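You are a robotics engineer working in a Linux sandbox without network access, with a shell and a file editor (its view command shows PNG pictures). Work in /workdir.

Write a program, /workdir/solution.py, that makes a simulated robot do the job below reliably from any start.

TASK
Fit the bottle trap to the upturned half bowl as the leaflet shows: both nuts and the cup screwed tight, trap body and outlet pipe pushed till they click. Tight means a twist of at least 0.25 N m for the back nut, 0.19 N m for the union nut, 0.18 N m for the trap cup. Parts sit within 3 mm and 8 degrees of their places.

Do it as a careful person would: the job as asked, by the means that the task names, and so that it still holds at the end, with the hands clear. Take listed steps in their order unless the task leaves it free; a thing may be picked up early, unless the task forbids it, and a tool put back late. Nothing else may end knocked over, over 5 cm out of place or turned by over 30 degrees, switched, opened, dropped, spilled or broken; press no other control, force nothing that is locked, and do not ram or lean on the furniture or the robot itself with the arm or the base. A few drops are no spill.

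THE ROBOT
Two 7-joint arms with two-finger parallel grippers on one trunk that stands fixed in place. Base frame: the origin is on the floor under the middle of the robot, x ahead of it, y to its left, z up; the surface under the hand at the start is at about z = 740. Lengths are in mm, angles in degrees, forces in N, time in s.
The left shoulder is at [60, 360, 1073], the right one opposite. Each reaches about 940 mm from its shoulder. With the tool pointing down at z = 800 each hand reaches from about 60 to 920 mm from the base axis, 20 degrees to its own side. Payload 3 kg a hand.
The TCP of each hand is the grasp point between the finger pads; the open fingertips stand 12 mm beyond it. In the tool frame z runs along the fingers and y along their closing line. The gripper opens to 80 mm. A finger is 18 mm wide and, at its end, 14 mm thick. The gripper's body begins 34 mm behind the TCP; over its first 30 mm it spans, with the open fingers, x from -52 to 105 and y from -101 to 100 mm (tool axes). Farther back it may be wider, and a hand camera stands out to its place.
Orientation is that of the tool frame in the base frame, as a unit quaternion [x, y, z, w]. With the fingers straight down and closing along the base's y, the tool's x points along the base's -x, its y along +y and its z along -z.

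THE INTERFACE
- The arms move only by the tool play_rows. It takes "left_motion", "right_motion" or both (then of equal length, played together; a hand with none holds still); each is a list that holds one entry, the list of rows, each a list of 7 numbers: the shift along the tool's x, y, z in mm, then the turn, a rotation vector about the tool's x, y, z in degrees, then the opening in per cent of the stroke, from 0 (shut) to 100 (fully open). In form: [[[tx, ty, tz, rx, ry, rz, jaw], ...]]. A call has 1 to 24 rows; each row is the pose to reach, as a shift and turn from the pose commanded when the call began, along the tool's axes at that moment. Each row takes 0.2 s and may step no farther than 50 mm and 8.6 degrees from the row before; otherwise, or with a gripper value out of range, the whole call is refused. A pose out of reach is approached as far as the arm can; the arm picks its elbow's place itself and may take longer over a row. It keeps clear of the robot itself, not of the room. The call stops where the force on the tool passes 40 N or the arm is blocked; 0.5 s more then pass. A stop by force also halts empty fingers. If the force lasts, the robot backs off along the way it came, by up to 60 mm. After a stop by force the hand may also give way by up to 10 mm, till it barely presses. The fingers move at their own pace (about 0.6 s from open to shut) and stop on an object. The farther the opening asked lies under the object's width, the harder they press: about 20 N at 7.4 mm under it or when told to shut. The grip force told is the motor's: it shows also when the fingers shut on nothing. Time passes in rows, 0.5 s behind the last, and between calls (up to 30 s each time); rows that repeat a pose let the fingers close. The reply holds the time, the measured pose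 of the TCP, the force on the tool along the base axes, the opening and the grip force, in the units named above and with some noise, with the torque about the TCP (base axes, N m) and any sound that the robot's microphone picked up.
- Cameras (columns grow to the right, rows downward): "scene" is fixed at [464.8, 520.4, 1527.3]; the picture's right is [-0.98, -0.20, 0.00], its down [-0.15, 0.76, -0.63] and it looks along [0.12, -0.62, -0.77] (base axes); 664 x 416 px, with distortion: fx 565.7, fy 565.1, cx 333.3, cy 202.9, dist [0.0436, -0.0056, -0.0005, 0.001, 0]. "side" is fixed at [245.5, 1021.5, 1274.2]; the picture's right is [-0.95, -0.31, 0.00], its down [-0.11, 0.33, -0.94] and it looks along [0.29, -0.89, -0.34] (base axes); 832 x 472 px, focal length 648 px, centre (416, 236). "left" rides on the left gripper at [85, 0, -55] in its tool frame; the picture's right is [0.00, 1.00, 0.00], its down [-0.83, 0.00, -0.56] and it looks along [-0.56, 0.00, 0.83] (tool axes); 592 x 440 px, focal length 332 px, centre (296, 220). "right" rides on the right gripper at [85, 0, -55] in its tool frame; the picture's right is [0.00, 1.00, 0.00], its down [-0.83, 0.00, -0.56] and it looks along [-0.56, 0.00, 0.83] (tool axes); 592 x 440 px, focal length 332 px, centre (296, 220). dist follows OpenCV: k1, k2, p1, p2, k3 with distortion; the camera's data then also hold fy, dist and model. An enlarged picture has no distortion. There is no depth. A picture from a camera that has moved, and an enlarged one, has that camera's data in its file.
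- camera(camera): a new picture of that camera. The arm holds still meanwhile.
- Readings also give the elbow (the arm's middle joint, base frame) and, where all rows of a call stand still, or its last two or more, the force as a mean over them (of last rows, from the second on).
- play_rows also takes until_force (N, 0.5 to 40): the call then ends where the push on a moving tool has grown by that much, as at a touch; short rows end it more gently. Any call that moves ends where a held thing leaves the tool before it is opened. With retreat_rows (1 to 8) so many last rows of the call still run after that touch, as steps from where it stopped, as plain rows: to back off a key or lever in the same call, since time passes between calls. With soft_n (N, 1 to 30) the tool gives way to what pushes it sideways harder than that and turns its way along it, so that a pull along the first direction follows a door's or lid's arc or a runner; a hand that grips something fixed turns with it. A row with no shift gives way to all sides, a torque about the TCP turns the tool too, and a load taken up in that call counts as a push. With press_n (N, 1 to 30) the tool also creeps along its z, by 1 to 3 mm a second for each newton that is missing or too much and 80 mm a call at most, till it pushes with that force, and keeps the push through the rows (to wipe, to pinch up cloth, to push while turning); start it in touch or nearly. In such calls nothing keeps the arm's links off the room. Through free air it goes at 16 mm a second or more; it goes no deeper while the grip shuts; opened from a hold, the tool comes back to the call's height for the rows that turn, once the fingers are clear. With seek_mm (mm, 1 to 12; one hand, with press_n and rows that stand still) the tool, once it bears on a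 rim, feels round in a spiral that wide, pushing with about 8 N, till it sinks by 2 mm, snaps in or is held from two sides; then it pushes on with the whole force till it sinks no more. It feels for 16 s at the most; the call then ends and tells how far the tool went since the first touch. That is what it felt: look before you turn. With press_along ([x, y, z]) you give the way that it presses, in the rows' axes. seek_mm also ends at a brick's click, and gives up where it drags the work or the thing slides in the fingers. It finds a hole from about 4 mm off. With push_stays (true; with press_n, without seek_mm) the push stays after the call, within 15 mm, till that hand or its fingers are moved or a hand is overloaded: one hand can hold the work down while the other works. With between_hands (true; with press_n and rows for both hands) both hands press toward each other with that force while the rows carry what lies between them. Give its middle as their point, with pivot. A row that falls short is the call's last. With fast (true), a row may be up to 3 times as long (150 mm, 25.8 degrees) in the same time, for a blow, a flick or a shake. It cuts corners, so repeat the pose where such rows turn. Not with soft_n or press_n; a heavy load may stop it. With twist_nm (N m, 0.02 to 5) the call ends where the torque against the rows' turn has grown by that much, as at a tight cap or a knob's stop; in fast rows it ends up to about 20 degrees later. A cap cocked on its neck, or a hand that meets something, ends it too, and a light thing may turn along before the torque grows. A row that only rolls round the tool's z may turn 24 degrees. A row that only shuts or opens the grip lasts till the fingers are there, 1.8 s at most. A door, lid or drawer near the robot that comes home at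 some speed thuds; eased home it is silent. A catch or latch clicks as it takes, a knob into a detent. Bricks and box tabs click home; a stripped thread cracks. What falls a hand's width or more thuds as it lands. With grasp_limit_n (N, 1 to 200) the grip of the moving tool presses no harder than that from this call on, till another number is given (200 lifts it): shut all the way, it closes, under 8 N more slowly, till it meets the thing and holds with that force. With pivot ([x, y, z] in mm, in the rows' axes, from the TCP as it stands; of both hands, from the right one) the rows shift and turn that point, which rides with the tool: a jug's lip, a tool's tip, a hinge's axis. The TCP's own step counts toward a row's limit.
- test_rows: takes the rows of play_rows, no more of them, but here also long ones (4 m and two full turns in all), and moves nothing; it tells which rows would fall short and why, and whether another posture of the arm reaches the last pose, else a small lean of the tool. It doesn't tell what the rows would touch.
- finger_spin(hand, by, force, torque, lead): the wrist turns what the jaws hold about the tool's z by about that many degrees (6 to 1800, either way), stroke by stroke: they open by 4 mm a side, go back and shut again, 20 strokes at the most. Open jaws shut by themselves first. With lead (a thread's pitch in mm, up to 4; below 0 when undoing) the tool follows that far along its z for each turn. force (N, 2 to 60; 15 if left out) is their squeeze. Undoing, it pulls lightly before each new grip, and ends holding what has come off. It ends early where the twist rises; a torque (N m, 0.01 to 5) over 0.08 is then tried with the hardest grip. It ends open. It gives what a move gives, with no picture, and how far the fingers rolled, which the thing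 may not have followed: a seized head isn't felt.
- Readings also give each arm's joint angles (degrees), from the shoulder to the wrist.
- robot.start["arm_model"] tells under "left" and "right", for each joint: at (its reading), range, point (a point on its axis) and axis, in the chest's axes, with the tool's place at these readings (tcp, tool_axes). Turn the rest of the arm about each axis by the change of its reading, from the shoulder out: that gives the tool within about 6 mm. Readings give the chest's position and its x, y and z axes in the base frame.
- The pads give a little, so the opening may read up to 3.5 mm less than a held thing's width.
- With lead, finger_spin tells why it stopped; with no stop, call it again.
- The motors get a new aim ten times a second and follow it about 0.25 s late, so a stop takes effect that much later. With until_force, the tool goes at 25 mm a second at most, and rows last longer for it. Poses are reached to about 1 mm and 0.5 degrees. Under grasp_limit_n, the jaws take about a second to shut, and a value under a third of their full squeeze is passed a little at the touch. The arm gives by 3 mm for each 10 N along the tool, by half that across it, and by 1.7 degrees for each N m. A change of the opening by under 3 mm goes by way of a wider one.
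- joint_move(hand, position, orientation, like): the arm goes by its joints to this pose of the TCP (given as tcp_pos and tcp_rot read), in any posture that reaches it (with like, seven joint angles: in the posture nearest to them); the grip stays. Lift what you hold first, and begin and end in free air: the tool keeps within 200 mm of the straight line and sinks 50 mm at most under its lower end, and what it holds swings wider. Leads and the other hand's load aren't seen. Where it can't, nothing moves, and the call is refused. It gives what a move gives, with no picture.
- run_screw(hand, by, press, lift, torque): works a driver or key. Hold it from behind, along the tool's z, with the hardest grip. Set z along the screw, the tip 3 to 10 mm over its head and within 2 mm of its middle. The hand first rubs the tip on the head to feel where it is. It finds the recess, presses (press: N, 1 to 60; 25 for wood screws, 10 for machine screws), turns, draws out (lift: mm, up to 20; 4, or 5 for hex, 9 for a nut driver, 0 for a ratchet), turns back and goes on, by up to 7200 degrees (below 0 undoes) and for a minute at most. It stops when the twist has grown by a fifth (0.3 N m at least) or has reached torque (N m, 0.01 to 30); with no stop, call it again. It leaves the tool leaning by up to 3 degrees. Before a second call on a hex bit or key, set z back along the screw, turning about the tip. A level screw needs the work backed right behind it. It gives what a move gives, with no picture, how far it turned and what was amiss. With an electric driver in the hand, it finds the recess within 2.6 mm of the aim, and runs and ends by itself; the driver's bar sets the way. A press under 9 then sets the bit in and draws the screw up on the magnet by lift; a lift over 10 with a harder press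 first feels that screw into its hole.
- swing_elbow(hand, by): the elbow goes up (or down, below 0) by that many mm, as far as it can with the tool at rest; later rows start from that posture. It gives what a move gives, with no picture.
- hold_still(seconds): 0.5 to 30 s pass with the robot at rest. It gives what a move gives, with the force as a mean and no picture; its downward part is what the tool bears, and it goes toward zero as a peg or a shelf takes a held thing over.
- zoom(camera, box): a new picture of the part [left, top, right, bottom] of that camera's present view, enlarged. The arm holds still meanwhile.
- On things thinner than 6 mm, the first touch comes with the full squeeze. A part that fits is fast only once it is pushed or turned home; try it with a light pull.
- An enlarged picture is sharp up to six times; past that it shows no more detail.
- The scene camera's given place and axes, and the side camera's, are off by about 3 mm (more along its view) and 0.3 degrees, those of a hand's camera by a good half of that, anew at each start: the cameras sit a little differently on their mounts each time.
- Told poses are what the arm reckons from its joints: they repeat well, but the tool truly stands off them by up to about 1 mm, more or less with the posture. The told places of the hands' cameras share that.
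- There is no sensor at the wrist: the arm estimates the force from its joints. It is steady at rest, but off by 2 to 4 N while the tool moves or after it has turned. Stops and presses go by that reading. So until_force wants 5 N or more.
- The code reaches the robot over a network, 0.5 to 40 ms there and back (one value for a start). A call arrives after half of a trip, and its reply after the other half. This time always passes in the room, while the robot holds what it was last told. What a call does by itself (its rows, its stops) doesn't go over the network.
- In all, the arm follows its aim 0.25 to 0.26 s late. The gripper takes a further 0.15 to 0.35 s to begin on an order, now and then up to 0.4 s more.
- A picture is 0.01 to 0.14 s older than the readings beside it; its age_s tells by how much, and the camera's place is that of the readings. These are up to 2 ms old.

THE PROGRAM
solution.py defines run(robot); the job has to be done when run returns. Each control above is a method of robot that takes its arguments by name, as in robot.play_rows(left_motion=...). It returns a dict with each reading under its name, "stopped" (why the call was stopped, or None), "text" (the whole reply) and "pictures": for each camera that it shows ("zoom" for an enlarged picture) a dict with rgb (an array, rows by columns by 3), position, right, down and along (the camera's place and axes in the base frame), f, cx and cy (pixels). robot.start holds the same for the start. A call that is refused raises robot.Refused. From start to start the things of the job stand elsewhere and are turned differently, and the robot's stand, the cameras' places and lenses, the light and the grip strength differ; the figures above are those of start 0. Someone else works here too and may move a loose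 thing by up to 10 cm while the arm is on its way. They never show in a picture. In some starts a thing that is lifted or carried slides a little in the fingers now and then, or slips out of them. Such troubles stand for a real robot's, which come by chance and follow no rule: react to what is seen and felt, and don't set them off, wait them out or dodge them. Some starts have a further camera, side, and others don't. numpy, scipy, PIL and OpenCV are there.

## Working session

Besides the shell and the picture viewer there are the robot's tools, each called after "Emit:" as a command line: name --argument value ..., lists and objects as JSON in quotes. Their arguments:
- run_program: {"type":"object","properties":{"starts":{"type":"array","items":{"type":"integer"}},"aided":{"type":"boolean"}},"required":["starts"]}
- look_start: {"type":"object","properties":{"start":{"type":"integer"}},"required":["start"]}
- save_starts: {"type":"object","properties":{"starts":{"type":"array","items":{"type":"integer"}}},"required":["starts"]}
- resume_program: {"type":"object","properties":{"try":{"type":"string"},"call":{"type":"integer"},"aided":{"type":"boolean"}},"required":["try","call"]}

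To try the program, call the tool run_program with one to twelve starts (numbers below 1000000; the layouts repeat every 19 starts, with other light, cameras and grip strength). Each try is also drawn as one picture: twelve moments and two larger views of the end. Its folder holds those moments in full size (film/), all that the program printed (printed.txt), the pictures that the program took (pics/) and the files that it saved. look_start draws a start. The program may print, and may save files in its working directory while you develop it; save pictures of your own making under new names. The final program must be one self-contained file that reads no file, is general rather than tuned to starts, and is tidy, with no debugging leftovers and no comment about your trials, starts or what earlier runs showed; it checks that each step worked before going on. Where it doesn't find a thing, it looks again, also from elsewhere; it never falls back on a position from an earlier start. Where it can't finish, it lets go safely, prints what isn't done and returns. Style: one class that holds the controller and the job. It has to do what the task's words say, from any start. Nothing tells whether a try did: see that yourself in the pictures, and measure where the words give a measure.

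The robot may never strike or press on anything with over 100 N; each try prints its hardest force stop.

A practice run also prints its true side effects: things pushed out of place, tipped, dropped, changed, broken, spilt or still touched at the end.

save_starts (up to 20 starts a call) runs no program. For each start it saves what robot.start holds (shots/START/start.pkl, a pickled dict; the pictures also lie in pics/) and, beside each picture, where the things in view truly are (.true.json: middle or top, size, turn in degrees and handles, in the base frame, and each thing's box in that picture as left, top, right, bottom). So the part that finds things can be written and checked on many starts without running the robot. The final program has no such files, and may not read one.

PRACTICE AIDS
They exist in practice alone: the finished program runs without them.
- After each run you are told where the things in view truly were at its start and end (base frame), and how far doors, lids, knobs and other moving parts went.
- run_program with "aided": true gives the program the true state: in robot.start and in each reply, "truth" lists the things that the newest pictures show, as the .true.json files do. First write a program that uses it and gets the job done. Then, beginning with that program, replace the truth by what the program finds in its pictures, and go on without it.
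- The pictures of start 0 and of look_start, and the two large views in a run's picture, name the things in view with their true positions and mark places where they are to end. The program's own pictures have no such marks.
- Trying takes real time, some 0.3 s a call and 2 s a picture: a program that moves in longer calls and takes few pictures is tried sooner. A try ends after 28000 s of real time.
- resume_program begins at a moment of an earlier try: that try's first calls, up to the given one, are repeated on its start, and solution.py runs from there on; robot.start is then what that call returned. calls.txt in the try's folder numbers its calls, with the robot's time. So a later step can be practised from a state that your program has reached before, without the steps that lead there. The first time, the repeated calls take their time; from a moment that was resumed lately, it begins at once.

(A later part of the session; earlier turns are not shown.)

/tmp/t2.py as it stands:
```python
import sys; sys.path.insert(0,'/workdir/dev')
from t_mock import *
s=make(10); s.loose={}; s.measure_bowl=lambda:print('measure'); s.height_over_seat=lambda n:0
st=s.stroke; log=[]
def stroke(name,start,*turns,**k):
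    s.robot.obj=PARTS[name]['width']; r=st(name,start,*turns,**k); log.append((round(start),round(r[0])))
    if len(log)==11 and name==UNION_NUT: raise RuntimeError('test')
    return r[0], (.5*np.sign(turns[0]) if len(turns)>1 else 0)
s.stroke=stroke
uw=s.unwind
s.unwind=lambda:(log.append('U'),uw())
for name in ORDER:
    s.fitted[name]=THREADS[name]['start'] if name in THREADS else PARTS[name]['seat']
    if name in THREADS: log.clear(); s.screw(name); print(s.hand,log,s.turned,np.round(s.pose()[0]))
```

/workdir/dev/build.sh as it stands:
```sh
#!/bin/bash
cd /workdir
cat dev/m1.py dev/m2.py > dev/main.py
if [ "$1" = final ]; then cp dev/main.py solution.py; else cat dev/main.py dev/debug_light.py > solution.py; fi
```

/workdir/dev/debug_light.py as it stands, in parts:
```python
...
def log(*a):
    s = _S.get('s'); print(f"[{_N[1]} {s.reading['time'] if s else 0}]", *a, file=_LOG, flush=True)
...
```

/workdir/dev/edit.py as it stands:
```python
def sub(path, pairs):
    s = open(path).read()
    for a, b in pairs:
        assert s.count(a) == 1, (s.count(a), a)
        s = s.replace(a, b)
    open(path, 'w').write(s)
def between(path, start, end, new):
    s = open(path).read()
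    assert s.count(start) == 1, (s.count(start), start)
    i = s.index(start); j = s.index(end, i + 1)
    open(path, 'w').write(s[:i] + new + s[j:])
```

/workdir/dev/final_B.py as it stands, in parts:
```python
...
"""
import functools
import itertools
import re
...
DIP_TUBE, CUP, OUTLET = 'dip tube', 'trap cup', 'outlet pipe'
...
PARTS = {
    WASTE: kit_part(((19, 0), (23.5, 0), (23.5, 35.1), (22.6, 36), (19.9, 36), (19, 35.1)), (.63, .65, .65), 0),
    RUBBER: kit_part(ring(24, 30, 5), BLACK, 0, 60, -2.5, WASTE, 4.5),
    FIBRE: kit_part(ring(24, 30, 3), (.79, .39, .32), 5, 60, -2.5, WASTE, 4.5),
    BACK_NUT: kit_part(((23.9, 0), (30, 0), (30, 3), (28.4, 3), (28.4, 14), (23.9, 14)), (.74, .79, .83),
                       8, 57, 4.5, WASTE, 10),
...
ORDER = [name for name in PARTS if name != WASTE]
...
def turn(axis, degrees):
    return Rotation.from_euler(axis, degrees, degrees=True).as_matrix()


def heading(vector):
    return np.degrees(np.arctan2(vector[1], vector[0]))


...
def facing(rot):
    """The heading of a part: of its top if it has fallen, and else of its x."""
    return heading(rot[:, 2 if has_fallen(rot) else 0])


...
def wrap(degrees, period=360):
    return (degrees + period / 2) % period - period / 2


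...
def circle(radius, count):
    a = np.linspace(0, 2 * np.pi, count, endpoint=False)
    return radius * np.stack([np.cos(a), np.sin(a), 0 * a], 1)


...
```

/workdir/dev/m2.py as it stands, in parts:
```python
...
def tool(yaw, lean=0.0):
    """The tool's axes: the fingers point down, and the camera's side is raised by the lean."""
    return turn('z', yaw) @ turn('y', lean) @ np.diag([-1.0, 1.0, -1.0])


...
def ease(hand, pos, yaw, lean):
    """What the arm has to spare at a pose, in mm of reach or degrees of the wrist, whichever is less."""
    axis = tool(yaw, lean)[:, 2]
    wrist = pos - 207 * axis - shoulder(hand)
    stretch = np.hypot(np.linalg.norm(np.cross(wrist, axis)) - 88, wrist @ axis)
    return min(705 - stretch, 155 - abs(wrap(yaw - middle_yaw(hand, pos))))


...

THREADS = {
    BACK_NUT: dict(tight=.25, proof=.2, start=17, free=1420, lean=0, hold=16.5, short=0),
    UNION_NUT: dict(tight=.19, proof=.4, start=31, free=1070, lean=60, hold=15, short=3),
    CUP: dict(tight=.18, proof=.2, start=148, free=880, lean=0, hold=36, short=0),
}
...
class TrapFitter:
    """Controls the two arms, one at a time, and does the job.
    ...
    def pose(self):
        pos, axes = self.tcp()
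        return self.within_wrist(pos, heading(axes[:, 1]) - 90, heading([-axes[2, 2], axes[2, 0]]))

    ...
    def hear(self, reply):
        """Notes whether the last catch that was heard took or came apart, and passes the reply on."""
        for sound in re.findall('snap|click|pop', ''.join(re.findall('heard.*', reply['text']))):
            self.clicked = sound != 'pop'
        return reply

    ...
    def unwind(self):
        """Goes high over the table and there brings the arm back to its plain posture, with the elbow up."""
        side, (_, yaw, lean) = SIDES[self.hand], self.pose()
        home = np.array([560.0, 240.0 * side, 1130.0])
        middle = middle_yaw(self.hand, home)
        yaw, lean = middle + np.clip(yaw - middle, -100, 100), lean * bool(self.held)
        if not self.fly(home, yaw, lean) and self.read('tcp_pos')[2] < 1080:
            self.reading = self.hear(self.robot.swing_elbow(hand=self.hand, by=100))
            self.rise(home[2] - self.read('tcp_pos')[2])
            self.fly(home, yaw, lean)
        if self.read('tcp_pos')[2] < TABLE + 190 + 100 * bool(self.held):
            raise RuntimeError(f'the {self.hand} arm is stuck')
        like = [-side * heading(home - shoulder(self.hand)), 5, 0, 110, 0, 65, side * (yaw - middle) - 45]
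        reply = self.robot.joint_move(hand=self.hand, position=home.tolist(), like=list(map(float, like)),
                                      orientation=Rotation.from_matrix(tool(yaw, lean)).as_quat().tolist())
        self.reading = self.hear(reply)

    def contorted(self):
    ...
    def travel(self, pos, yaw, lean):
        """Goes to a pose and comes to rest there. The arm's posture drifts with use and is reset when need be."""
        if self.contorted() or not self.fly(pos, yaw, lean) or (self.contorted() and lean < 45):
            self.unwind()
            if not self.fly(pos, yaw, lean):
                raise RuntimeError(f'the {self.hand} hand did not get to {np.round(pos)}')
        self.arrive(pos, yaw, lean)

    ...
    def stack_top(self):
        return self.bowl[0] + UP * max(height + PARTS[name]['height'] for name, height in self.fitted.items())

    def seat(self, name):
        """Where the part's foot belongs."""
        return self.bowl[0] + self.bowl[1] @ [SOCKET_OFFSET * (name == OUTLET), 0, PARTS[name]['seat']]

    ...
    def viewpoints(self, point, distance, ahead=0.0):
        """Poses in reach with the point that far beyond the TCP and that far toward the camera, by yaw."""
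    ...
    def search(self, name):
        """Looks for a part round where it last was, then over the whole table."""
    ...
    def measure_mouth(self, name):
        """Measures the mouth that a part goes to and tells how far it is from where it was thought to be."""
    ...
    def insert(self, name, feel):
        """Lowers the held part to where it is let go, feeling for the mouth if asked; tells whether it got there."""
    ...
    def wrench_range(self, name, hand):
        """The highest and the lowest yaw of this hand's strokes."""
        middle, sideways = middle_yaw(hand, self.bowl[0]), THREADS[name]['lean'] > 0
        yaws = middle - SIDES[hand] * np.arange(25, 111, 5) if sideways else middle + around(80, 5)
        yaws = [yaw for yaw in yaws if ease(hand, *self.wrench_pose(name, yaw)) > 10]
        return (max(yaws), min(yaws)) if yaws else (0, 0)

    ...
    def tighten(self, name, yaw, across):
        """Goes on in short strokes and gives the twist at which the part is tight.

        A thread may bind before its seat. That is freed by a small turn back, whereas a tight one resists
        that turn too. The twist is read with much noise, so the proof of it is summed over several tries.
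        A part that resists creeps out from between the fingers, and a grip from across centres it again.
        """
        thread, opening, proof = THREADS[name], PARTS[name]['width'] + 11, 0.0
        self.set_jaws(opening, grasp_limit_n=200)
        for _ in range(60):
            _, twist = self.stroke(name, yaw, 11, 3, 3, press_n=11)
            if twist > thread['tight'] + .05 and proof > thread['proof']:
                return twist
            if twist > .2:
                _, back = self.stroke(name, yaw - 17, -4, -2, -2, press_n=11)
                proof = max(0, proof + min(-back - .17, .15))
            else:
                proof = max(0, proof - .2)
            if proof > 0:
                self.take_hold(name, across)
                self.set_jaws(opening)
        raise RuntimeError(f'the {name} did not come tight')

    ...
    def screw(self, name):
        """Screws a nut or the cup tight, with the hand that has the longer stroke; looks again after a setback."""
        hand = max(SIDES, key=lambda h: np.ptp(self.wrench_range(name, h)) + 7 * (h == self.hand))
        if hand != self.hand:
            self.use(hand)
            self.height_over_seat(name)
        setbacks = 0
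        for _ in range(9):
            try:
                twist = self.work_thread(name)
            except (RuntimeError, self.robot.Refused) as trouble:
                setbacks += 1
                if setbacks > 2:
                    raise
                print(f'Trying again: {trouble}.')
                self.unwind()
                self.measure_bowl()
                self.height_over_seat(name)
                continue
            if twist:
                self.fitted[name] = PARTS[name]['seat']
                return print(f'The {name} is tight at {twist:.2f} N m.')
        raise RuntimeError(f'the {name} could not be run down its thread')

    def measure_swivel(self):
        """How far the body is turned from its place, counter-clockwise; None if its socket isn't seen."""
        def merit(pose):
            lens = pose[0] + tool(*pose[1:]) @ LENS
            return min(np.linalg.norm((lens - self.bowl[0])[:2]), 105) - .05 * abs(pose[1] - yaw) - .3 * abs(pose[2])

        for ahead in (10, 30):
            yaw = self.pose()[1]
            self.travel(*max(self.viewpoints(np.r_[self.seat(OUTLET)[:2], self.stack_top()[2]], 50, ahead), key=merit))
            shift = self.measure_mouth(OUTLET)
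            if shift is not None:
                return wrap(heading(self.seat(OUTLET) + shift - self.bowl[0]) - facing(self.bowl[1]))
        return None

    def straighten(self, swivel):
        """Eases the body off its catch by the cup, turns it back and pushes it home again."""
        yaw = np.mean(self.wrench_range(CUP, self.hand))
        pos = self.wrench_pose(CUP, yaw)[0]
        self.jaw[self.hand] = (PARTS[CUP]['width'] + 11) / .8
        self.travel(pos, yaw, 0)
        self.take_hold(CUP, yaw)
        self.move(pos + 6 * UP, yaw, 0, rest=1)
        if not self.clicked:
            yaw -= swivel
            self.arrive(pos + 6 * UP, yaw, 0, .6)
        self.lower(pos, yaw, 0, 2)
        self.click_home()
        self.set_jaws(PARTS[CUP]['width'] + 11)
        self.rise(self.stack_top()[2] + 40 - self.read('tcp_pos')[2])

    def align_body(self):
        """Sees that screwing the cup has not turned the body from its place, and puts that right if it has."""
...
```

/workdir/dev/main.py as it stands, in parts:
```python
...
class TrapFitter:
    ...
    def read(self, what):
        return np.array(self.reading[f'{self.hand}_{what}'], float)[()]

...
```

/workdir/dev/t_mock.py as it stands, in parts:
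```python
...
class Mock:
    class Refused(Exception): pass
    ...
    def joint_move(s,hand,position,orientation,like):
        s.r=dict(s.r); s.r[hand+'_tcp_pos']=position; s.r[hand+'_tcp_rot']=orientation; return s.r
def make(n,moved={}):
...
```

View /workdir/runs/051_start110/film.png

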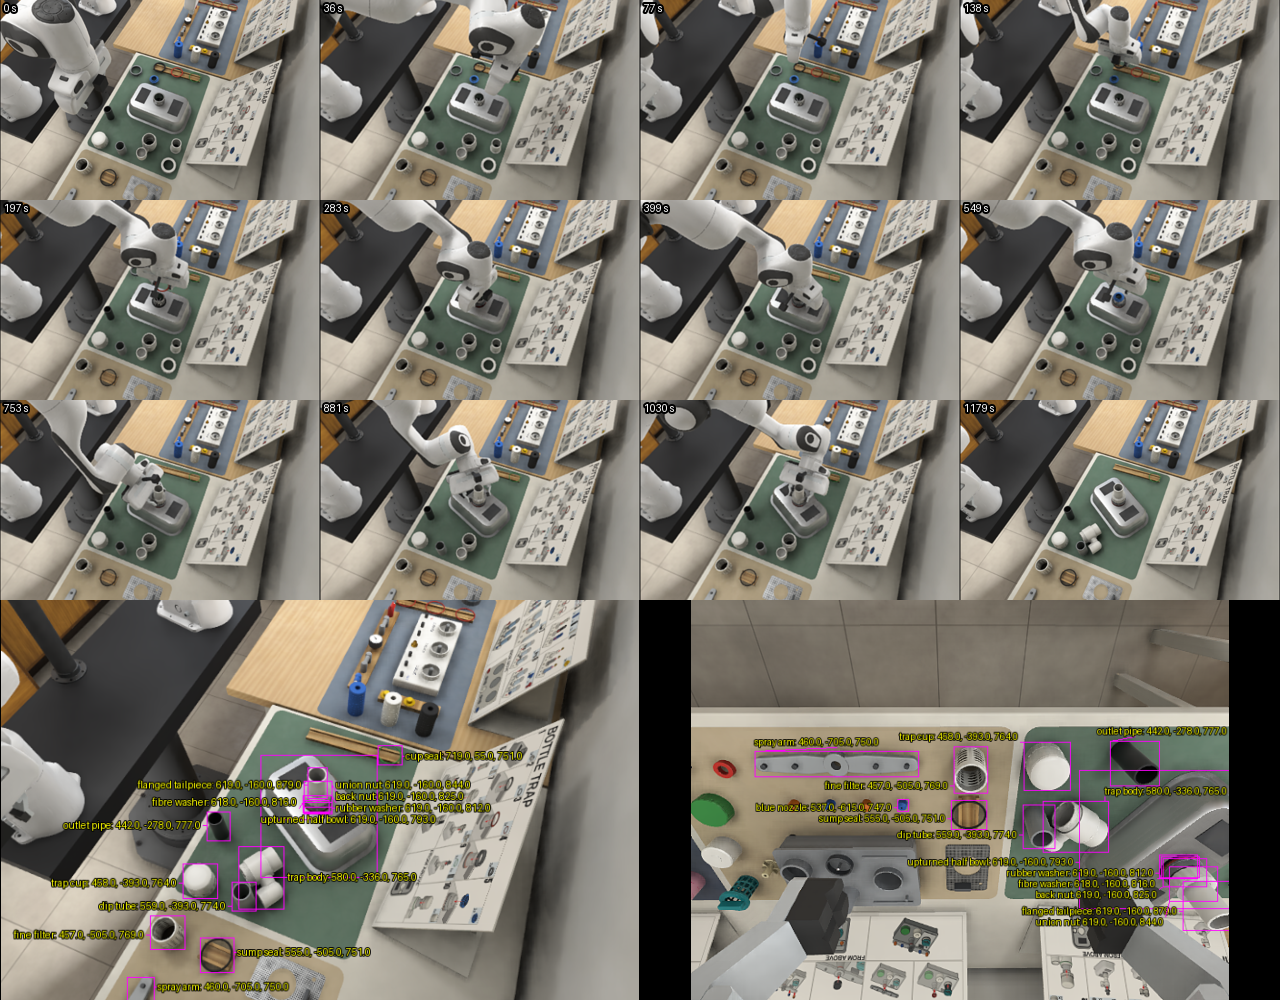

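```bash
cd /workdir; cp dev/m2.py dev/m2_051.bak; python3 - <<'EOF'
import sys; sys.path.insert(0,'dev')
from edit import sub, between
P='dev/m2.py'
sub(P,[
("dict(tight=.25, proof=.2, start=17,","dict(tight=.25, proof=.2, slack=0, start=17,"),
("dict(tight=.19, proof=.4, start=31,","dict(tight=.19, proof=.4, slack=4, start=31,"),
("dict(tight=.18, proof=.2, start=148,","dict(tight=.18, proof=.2, slack=0, start=148,"),
("""THREADS = {
""","""# tight: the twist asked for. proof: the sum of resistance to turning back that shows a seat. slack: short strokes
# that go freely before the seat. start: the foot's height as put on. free: the turn that is made in long strokes.
# lean, hold, short: the hand's lean, the height of its grip over the foot, and how far it stays back from the middle.
THREADS = {
"""),
("""        reply = self.robot.joint_move(hand=self.hand, position=home.tolist(), like=list(map(float, like)),
                                      orientation=Rotation.from_matrix(tool(yaw, lean)).as_quat().tolist())
        self.reading = self.hear(reply)
""","""        goal = dict(orientation=Rotation.from_matrix(tool(yaw, lean)).as_quat().tolist(), like=list(map(float, like)))
        for pos in [home, *(home + circle(25, 8))]:
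            with contextlib.suppress(self.robot.Refused):
                self.reading = self.hear(self.robot.joint_move(hand=self.hand, position=pos.tolist(), **goal))
                return
        raise RuntimeError(f'the {self.hand} arm found no way to its plain posture')
"""),
("""        that turn too. The twist is read with much noise, so the proof of it is summed over several tries.
""","""        that turn too. The twist is read with much noise, so the proof of it is summed over several tries,
        and more is asked of a part that seems tight before it has come as far as its seat should be.
"""),
("""        thread, opening, proof = THREADS[name], PARTS[name]['width'] + 11, 0.0
""","""        thread, opening = THREADS[name], PARTS[name]['width'] + 11
        proof, slack = 0.0, thread['slack']
"""),
("and proof > thread['proof']:","and proof > thread['proof'] + .2 * slack:"),
("""                proof = max(0, proof - .2)
""","""                proof, slack = max(0, proof - .2), max(0, slack - 1)
"""),
("""                return print(f'The {name} is tight at {twist:.2f} N m.')
""","""                print(f'The {name} is tight at {twist:.2f} N m.')
                return
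"""),
("""        for ahead in (10, 30):
            yaw = self.pose()[1]
            self.travel(*max(self.viewpoints(np.r_[self.seat(OUTLET)[:2], self.stack_top()[2]], 50, ahead), key=merit))
            shift = self.measure_mouth(OUTLET)
            if shift is not None:
                return wrap(heading(self.seat(OUTLET) + shift - self.bowl[0]) - facing(self.bowl[1]))
        return None
""","""        pos, rot = self.bowl
        try:
            for guess, ahead in [(0, 10), (0, 30)] + [(-a, 10) for a in range(36, 360, 36)]:
                self.bowl, yaw = (pos, turn('z', guess) @ rot), self.pose()[1]
                socket = np.r_[self.seat(OUTLET)[:2], self.stack_top()[2]]
                self.travel(*max(self.viewpoints(socket, 50, ahead), key=merit))
                shift = self.measure_mouth(OUTLET)
                if shift is not None:
                    return wrap(heading(socket + shift - pos) - facing(rot))
            return None
        finally:
            self.bowl = pos, rot
"""),
("""        \"\"\"How far the body is turned from its place, counter-clockwise; None if its socket isn't seen.\"\"\"""",
 """        \"\"\"How far the body is turned from its place, counter-clockwise; None if its socket isn't seen anywhere.\"\"\""""),
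("""        yaw = np.mean(self.wrench_range(CUP, self.hand))
""","""        yaw = np.mean(self.wrench_range(CUP, self.hand)) + swivel / 2
"""),
])
sub('dev/m1.py',[("import functools\n","import contextlib\nimport functools\n")])
EOF
grep -n "def circle" -A4 dev/m1.py; dev/build.sh final; awk 'length>120' solution.py; diff dev/final_B.py solution.py
cat > /tmp/t4.py <<'EOF'
import sys, re, glob; sys.path.insert(0,'/workdir/dev')
from t_mock import *
# 1. replay the logged twist readings through tighten
for run in sorted(glob.glob('/workdir/runs/051_start*')):
    out=[]
    for name in THREADS:
        seq=[(m[1],float(m[2])) for l in open(run+'/log.txt') for m in [re.search(r'stroke \(%s \S+ (11 3 3|-4 -2 -2)\) -> \(\S+ (\S+)\)'%name,l)] if m]
        if not seq: continue
        s=TrapFitter(type('R',(),dict(start={}))()); s.set_jaws=s.take_hold=lambda *a,**k:None; it=iter(seq); n=[0]
        def stroke(nm,start,*turns,**k):
            kind,v=next(it); n[0]+=1; assert (kind[0]=='1')==(turns[0]>0); return 0,v
        s.stroke=stroke
        try: s.tighten(name,0,0); out.append(f'{name}: tight at {n[0]}/{len(seq)}')
        except StopIteration: out.append(f'{name}: GOES ON after {len(seq)}')
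        except Exception as e: out.append(f'{name}: {e!r} {n[0]}/{len(seq)}')
    print(run[-3:],out)
# 2. unwind with refusals
s=make(10); s.loose={}; jm=s.robot.joint_move; c=[0]
def flaky(**k):
    c[0]+=1
    if c[0]<3: raise s.robot.Refused('no way')
    return jm(**k)
s.robot.joint_move=flaky; s.unwind(); print('unwind',c,np.round(s.pose()[0]))
# 3. straightening from any swivel
for lay,hand in ((17,'left'),(18,'right'),(15,'right'),(10,'left')):
  for true in (0,-8,-88,-170,100):
    s=make(lay); s.loose={}; s.hand=hand; s.fitted.update({n:PARTS[n]['seat'] for n in ORDER if n!=OUTLET}); s.clicked=True
    rot0=s.bowl[1]; sw=[true]; s.robot.obj=PARTS[CUP]['width']; looks=[0]; spare=[999]
    def mouth(name):
        looks[0]+=1; d=s.bowl[0]+turn('z',sw[0])@rot0@[57,0,PARTS[OUTLET]['seat']]-s.seat(OUTLET)
        return d if abs(d).max()<28 else None
    s.measure_mouth=mouth; s.measure_bowl=lambda:None; s.height_over_seat=lambda n:0
    th,ch=s.take_hold,s.click_home; y=[0]
    def take(n,yaw): th(n,yaw); y[0]=s.pose()[1]; s.clicked=False; spare[0]=min(spare[0],ease(hand,*s.pose()))
    def home(): sw[0]=wrap(sw[0]+s.pose()[1]-y[0]); s.clicked=True; spare[0]=min(spare[0],ease(hand,*s.pose()))
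    s.take_hold,s.click_home=take,home
    s.align_body(); print(lay,hand,true,'->',round(sw[0],1),'looks',looks[0],'spare',round(spare[0]),np.allclose(s.bowl[1],rot0))
EOF
OMP_NUM_THREADS=1 timeout 150 python3 /tmp/t4.py 2>&1 | grep -v Straightening
```

```text
137:def circle(radius, count):
138-    a = np.linspace(0, 2 * np.pi, count, endpoint=False)
139-    return radius * np.stack([np.cos(a), np.sin(a), 0 * a], 1)
140-
141-
6a7
> import contextlib
665a667,669
> # tight: the twist asked for. proof: the sum of resistance to turning back that shows a seat. slack: short strokes
> # that go freely before the seat. start: the foot's height as put on. free: the turn that is made in long strokes.
> # lean, hold, short: the hand's lean, the height of its grip over the foot, and how far it stays back from the middle.
667,669c671,673
<     BACK_NUT: dict(tight=.25, proof=.2, start=17, free=1420, lean=0, hold=16.5, short=0),
<     UNION_NUT: dict(tight=.19, proof=.4, start=31, free=1070, lean=60, hold=15, short=3),
<     CUP: dict(tight=.18, proof=.2, start=148, free=880, lean=0, hold=36, short=0),
---
>     BACK_NUT: dict(tight=.25, proof=.2, slack=0, start=17, free=1420, lean=0, hold=16.5, short=0),
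>     UNION_NUT: dict(tight=.19, proof=.4, slack=4, start=31, free=1070, lean=60, hold=15, short=3),
>     CUP: dict(tight=.18, proof=.2, slack=0, start=148, free=880, lean=0, hold=36, short=0),
812,814c816,821
<         reply = self.robot.joint_move(hand=self.hand, position=home.tolist(), like=list(map(float, like)),
<                                       orientation=Rotation.from_matrix(tool(yaw, lean)).as_quat().tolist())
<         self.reading = self.hear(reply)
---
>         goal = dict(orientation=Rotation.from_matrix(tool(yaw, lean)).as_quat().tolist(), like=list(map(float, like)))
>         for pos in [home, *(home + circle(25, 8))]:
>             with contextlib.suppress(self.robot.Refused):
>                 self.reading = self.hear(self.robot.joint_move(hand=self.hand, position=pos.tolist(), **goal))
>                 return
>         raise RuntimeError(f'the {self.hand} arm found no way to its plain posture')
1459c1466,1467
<         that turn too. The twist is read with much noise, so the proof of it is summed over several tries.
---
>         that turn too. The twist is read with much noise, so the proof of it is summed over several tries,
>         and more is asked of a part that seems tight before it has come as far as its seat should be.
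1462c1470,1471
<         thread, opening, proof = THREADS[name], PARTS[name]['width'] + 11, 0.0
---
>         thread, opening = THREADS[name], PARTS[name]['width'] + 11
>         proof, slack = 0.0, thread['slack']
1466c1475
<             if twist > thread['tight'] + .05 and proof > thread['proof']:
---
>             if twist > thread['tight'] + .05 and proof > thread['proof'] + .2 * slack:
1472c1481
<                 proof = max(0, proof - .2)
---
>                 proof, slack = max(0, proof - .2), max(0, slack - 1)
1518c1527,1528
<                 return print(f'The {name} is tight at {twist:.2f} N m.')
---
>                 print(f'The {name} is tight at {twist:.2f} N m.')
>                 return
1522c1532
<         """How far the body is turned from its place, counter-clockwise; None if its socket isn't seen."""
---
>         """How far the body is turned from its place, counter-clockwise; None if its socket isn't seen anywhere."""
1527,1533c1537,1548
<         for ahead in (10, 30):
<             yaw = self.pose()[1]
<             self.travel(*max(self.viewpoints(np.r_[self.seat(OUTLET)[:2], self.stack_top()[2]], 50, ahead), key=merit))
<             shift = self.measure_mouth(OUTLET)
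<             if shift is not None:
<                 return wrap(heading(self.seat(OUTLET) + shift - self.bowl[0]) - facing(self.bowl[1]))
<         return None
---
>         pos, rot = self.bowl
>         try:
>             for guess, ahead in [(0, 10), (0, 30)] + [(-a, 10) for a in range(36, 360, 36)]:
>                 self.bowl, yaw = (pos, turn('z', guess) @ rot), self.pose()[1]
>                 socket = np.r_[self.seat(OUTLET)[:2], self.stack_top()[2]]
>                 self.travel(*max(self.viewpoints(socket, 50, ahead), key=merit))
>                 shift = self.measure_mouth(OUTLET)
>                 if shift is not None:
>                     return wrap(heading(socket + shift - pos) - facing(rot))
>             return None
>         finally:
>             self.bowl = pos, rot
1537c1552
<         yaw = np.mean(self.wrench_range(CUP, self.hand))
---
>         yaw = np.mean(self.wrench_range(CUP, self.hand)) + swivel / 2
110 ['back nut: tight at 9/9', 'union nut: tight at 25/25']
111 ['back nut: tight at 6/6', 'union nut: GOES ON after 7', "trap cup: RuntimeError('the trap cup did not come tight') 60/180"]
112 ['back nut: tight at 12/12', 'union nut: tight at 60/60', 'trap cup: tight at 13/13']
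113 ['back nut: tight at 8/8', 'union nut: tight at 40/40', 'trap cup: tight at 6/6']
114 ['back nut: tight at 7/7', 'union nut: tight at 37/37', 'trap cup: tight at 10/10']
115 ['back nut: tight at 33/33', 'union nut: tight at 35/35', 'trap cup: tight at 8/8']
116 ['back nut: tight at 6/6', 'union nut: tight at 36/36', 'trap cup: tight at 6/6']
117 ['back nut: tight at 18/18', 'union nut: tight at 39/39']
118 ['back nut: tight at 7/7', 'union nut: GOES ON after 39', 'trap cup: tight at 6/6']
119 ['back nut: AssertionError() 13/14', 'union nut: tight at 33/33', 'trap cup: tight at 8/8']
unwind [3] [ 578. -222. 1130.]
17 left 0 -> 0 looks 1 spare 999 True
17 left -8 -> -0.0 looks 2 spare 98 True
17 left -88 -> 0.0 looks 5 spare 98 True
17 left -170 -> -0.0 looks 7 spare 70 True
17 left 100 -> 0.0 looks 10 spare 98 True
18 right 0 -> 0 looks 1 spare 999 True
18 right -8 -> 0.0 looks 2 spare 46 True
18 right -88 -> 0.0 looks 5 spare 46 True
18 right -170 -> 0.0 looks 7 spare 46 True
18 right 100 -> 0.0 looks 10 spare 46 True
15 right 0 -> 0 looks 1 spare 999 True
15 right -8 -> 0.0 looks 2 spare 151 True
15 right -88 -> 0.0 looks 5 spare 111 True
15 right -170 -> 0.0 looks 7 spare 70 True
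15 right 100 -> 0.0 looks 10 spare 105 True
10 left 0 -> 0 looks 1 spare 999 True
10 left -8 -> 0.0 looks 2 spare 119 True
10 left -88 -> 0.0 looks 5 spare 111 True
10 left -170 -> 0.0 looks 7 spare 70 True
10 left 100 -> 0.0 looks 10 spare 105 True
```

```bash
cd /workdir; grep -E "stroke \(back nut \S+ (11|-4)" runs/051_start119/log.txt | awk '{printf "%s:%s ",$7,$NF}'; echo; grep -E "stroke \(union nut \S+ 11" runs/051_start118/log.txt | tail -1; cmp solution.py dev/main.py && echo same; grep -nE "DEBUG|open\(|pickle|truth|\.json|import " solution.py; python3 - <<'EOF'
import ast,re,builtins
src=open('/workdir/solution.py').read(); t=ast.parse(src)
defs=[n.name for n in ast.walk(t) if isinstance(n,(ast.FunctionDef,ast.ClassDef))]
print('unused:',[d for d in defs if len(re.findall(r'\b%s\b'%d,src))<2 and d not in('run','__init__')])
stored={n.id for n in ast.walk(t) if isinstance(n,ast.Name) and isinstance(n.ctx,ast.Store)}|{a.arg for a in ast.walk(t) if isinstance(a,ast.arg)}|set(defs)|{(a.asname or a.name) for n in ast.walk(t) if isinstance(n,(ast.Import,ast.ImportFrom)) for a in n.names}|set(dir(builtins))|{h.name for h in ast.walk(t) if isinstance(h,ast.ExceptHandler)}
print('undefined:',{n.id for n in ast.walk(t) if isinstance(n,ast.Name)}-stored)
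cls=[n for n in t.body if isinstance(n,ast.ClassDef)]; meth={f.name for f in cls[0].body if isinstance(f,ast.FunctionDef)}|{n.attr for n in ast.walk(t) if isinstance(n,ast.Attribute) and isinstance(n.ctx,ast.Store)}
print('classes',len(cls),'unknown attrs:',{n.attr for n in ast.walk(t) if isinstance(n,ast.Attribute) and isinstance(n.value,ast.Name) and n.value.id=='self'}-meth)
EOF
OMP_NUM_THREADS=1 timeout 60 python3 /tmp/t2.py | cut -c1-110; tail -32 solution.py
```

```text
11:-0.02) 11:0.02) 11:0.04) 11:0.31) -4:-0.17) 11:0.66) -4:-0.06) 11:0.77) -4:-0.24) 11:0.40) -4:-0.39) 11:0.20) -4:-0.50) 11:0.58) 
[731 1168.5] stroke (union nut 152.30 11 3 3) -> (16.64 0.24)
same
7:import contextlib
8:import functools
9:import itertools
10:import re
12:import cv2
13:import numpy as np
14:from scipy import ndimage
15:from scipy.optimize import least_squares
16:from scipy.spatial.transform import Rotation
unused: []
undefined: set()
classes 1 unknown attrs: set()
The back nut is tight at 0.50 N m.
right [(161, 160), (161, 160), (161, 160), (161, 160), (161, 160), (161, 160), (161, 160), (161, 160), (161, 1
Trying again: test.
measure
The union nut is tight at 0.50 N m.
left ['U', (-97, 85), (-97, 85), (-97, 85), (-97, 85), (-97, 85), (-97, 85), (-97, 85), 'U', (-97, 85), (-97, 
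The trap cup is tight at 0.50 N m.
left [(8, 160), (8, 160), (8, 160), (8, 160), (8, 160), (8, 80), (-62, 17), (-79, -8), (-62, 17), (-79, -8), (
            self.screw(name)
            self.measure_bowl()
            self.height_over_seat(name)
        if name == CUP:
            self.align_body()
        if BODY in self.fitted and not self.clicked:
            self.push_home(next(top for top in (OUTLET, CUP, BODY) if top in self.fitted))
            if not self.clicked:
                raise RuntimeError('a catch has come apart and did not take again')

    def stand_down(self):
        """Leaves the hand empty and clear of the work."""
        for step in (lambda: self.held and self.set_down(), self.park):
            try:
                step()
            except Exception as trouble:
                print(f'While standing down: {trouble}.')

    def work(self):
        try:
            self.survey()
            for name in ORDER:
                self.fit_part(name)
                self.done.append(name)
                print(f'Fitted: the {name}{", with a click" * (name in CLICKING)}.')
        except Exception as trouble:
            print(f'Stopped: {trouble}. Not done: {", ".join(name for name in ORDER if name not in self.done)}.')
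        self.stand_down()


def run(robot):
    TrapFitter(robot).work()
```

View /workdir/runs/051_start114/film.png

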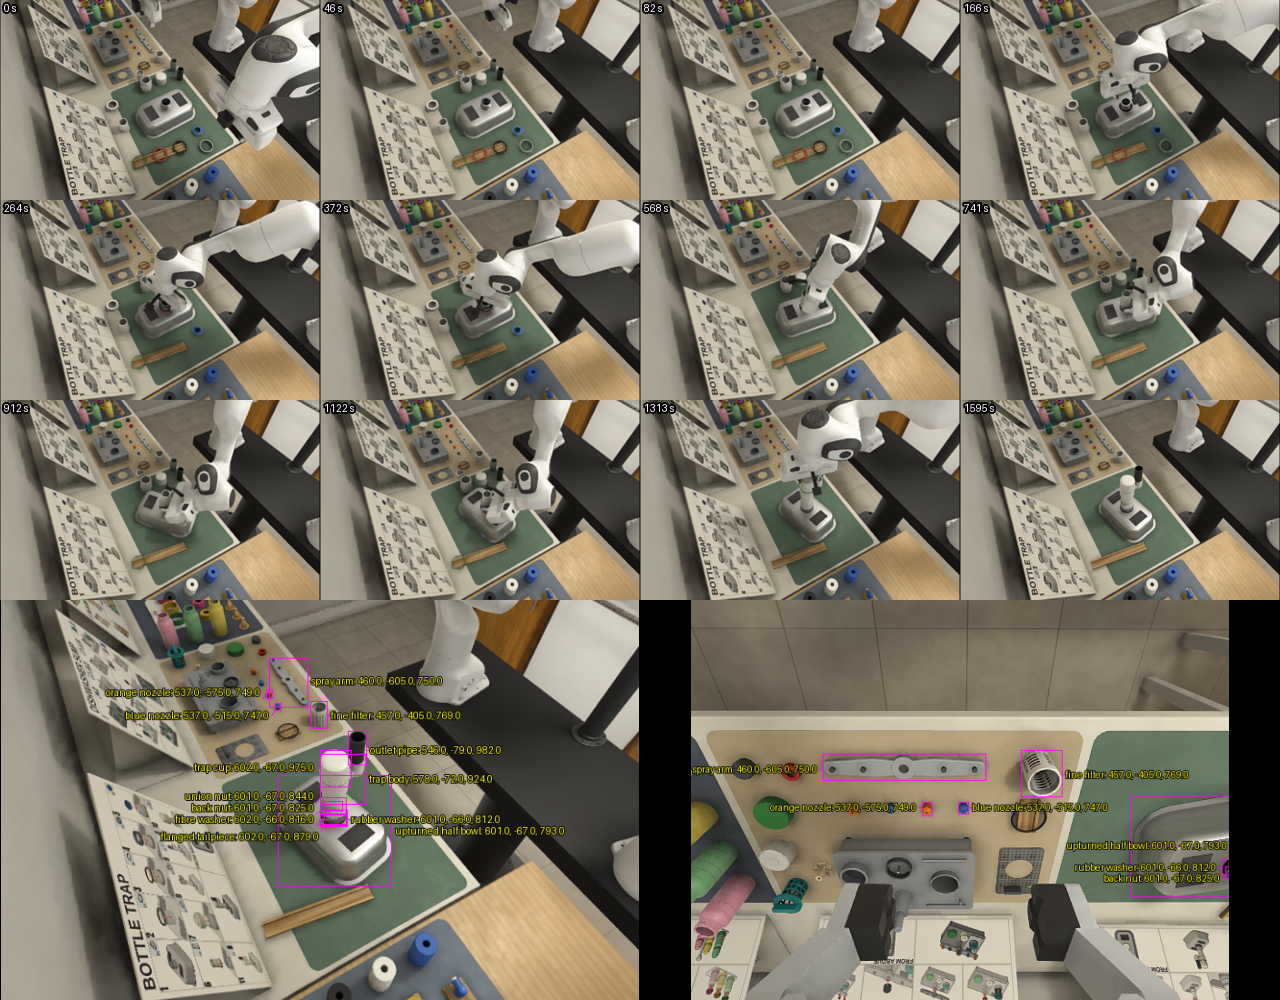

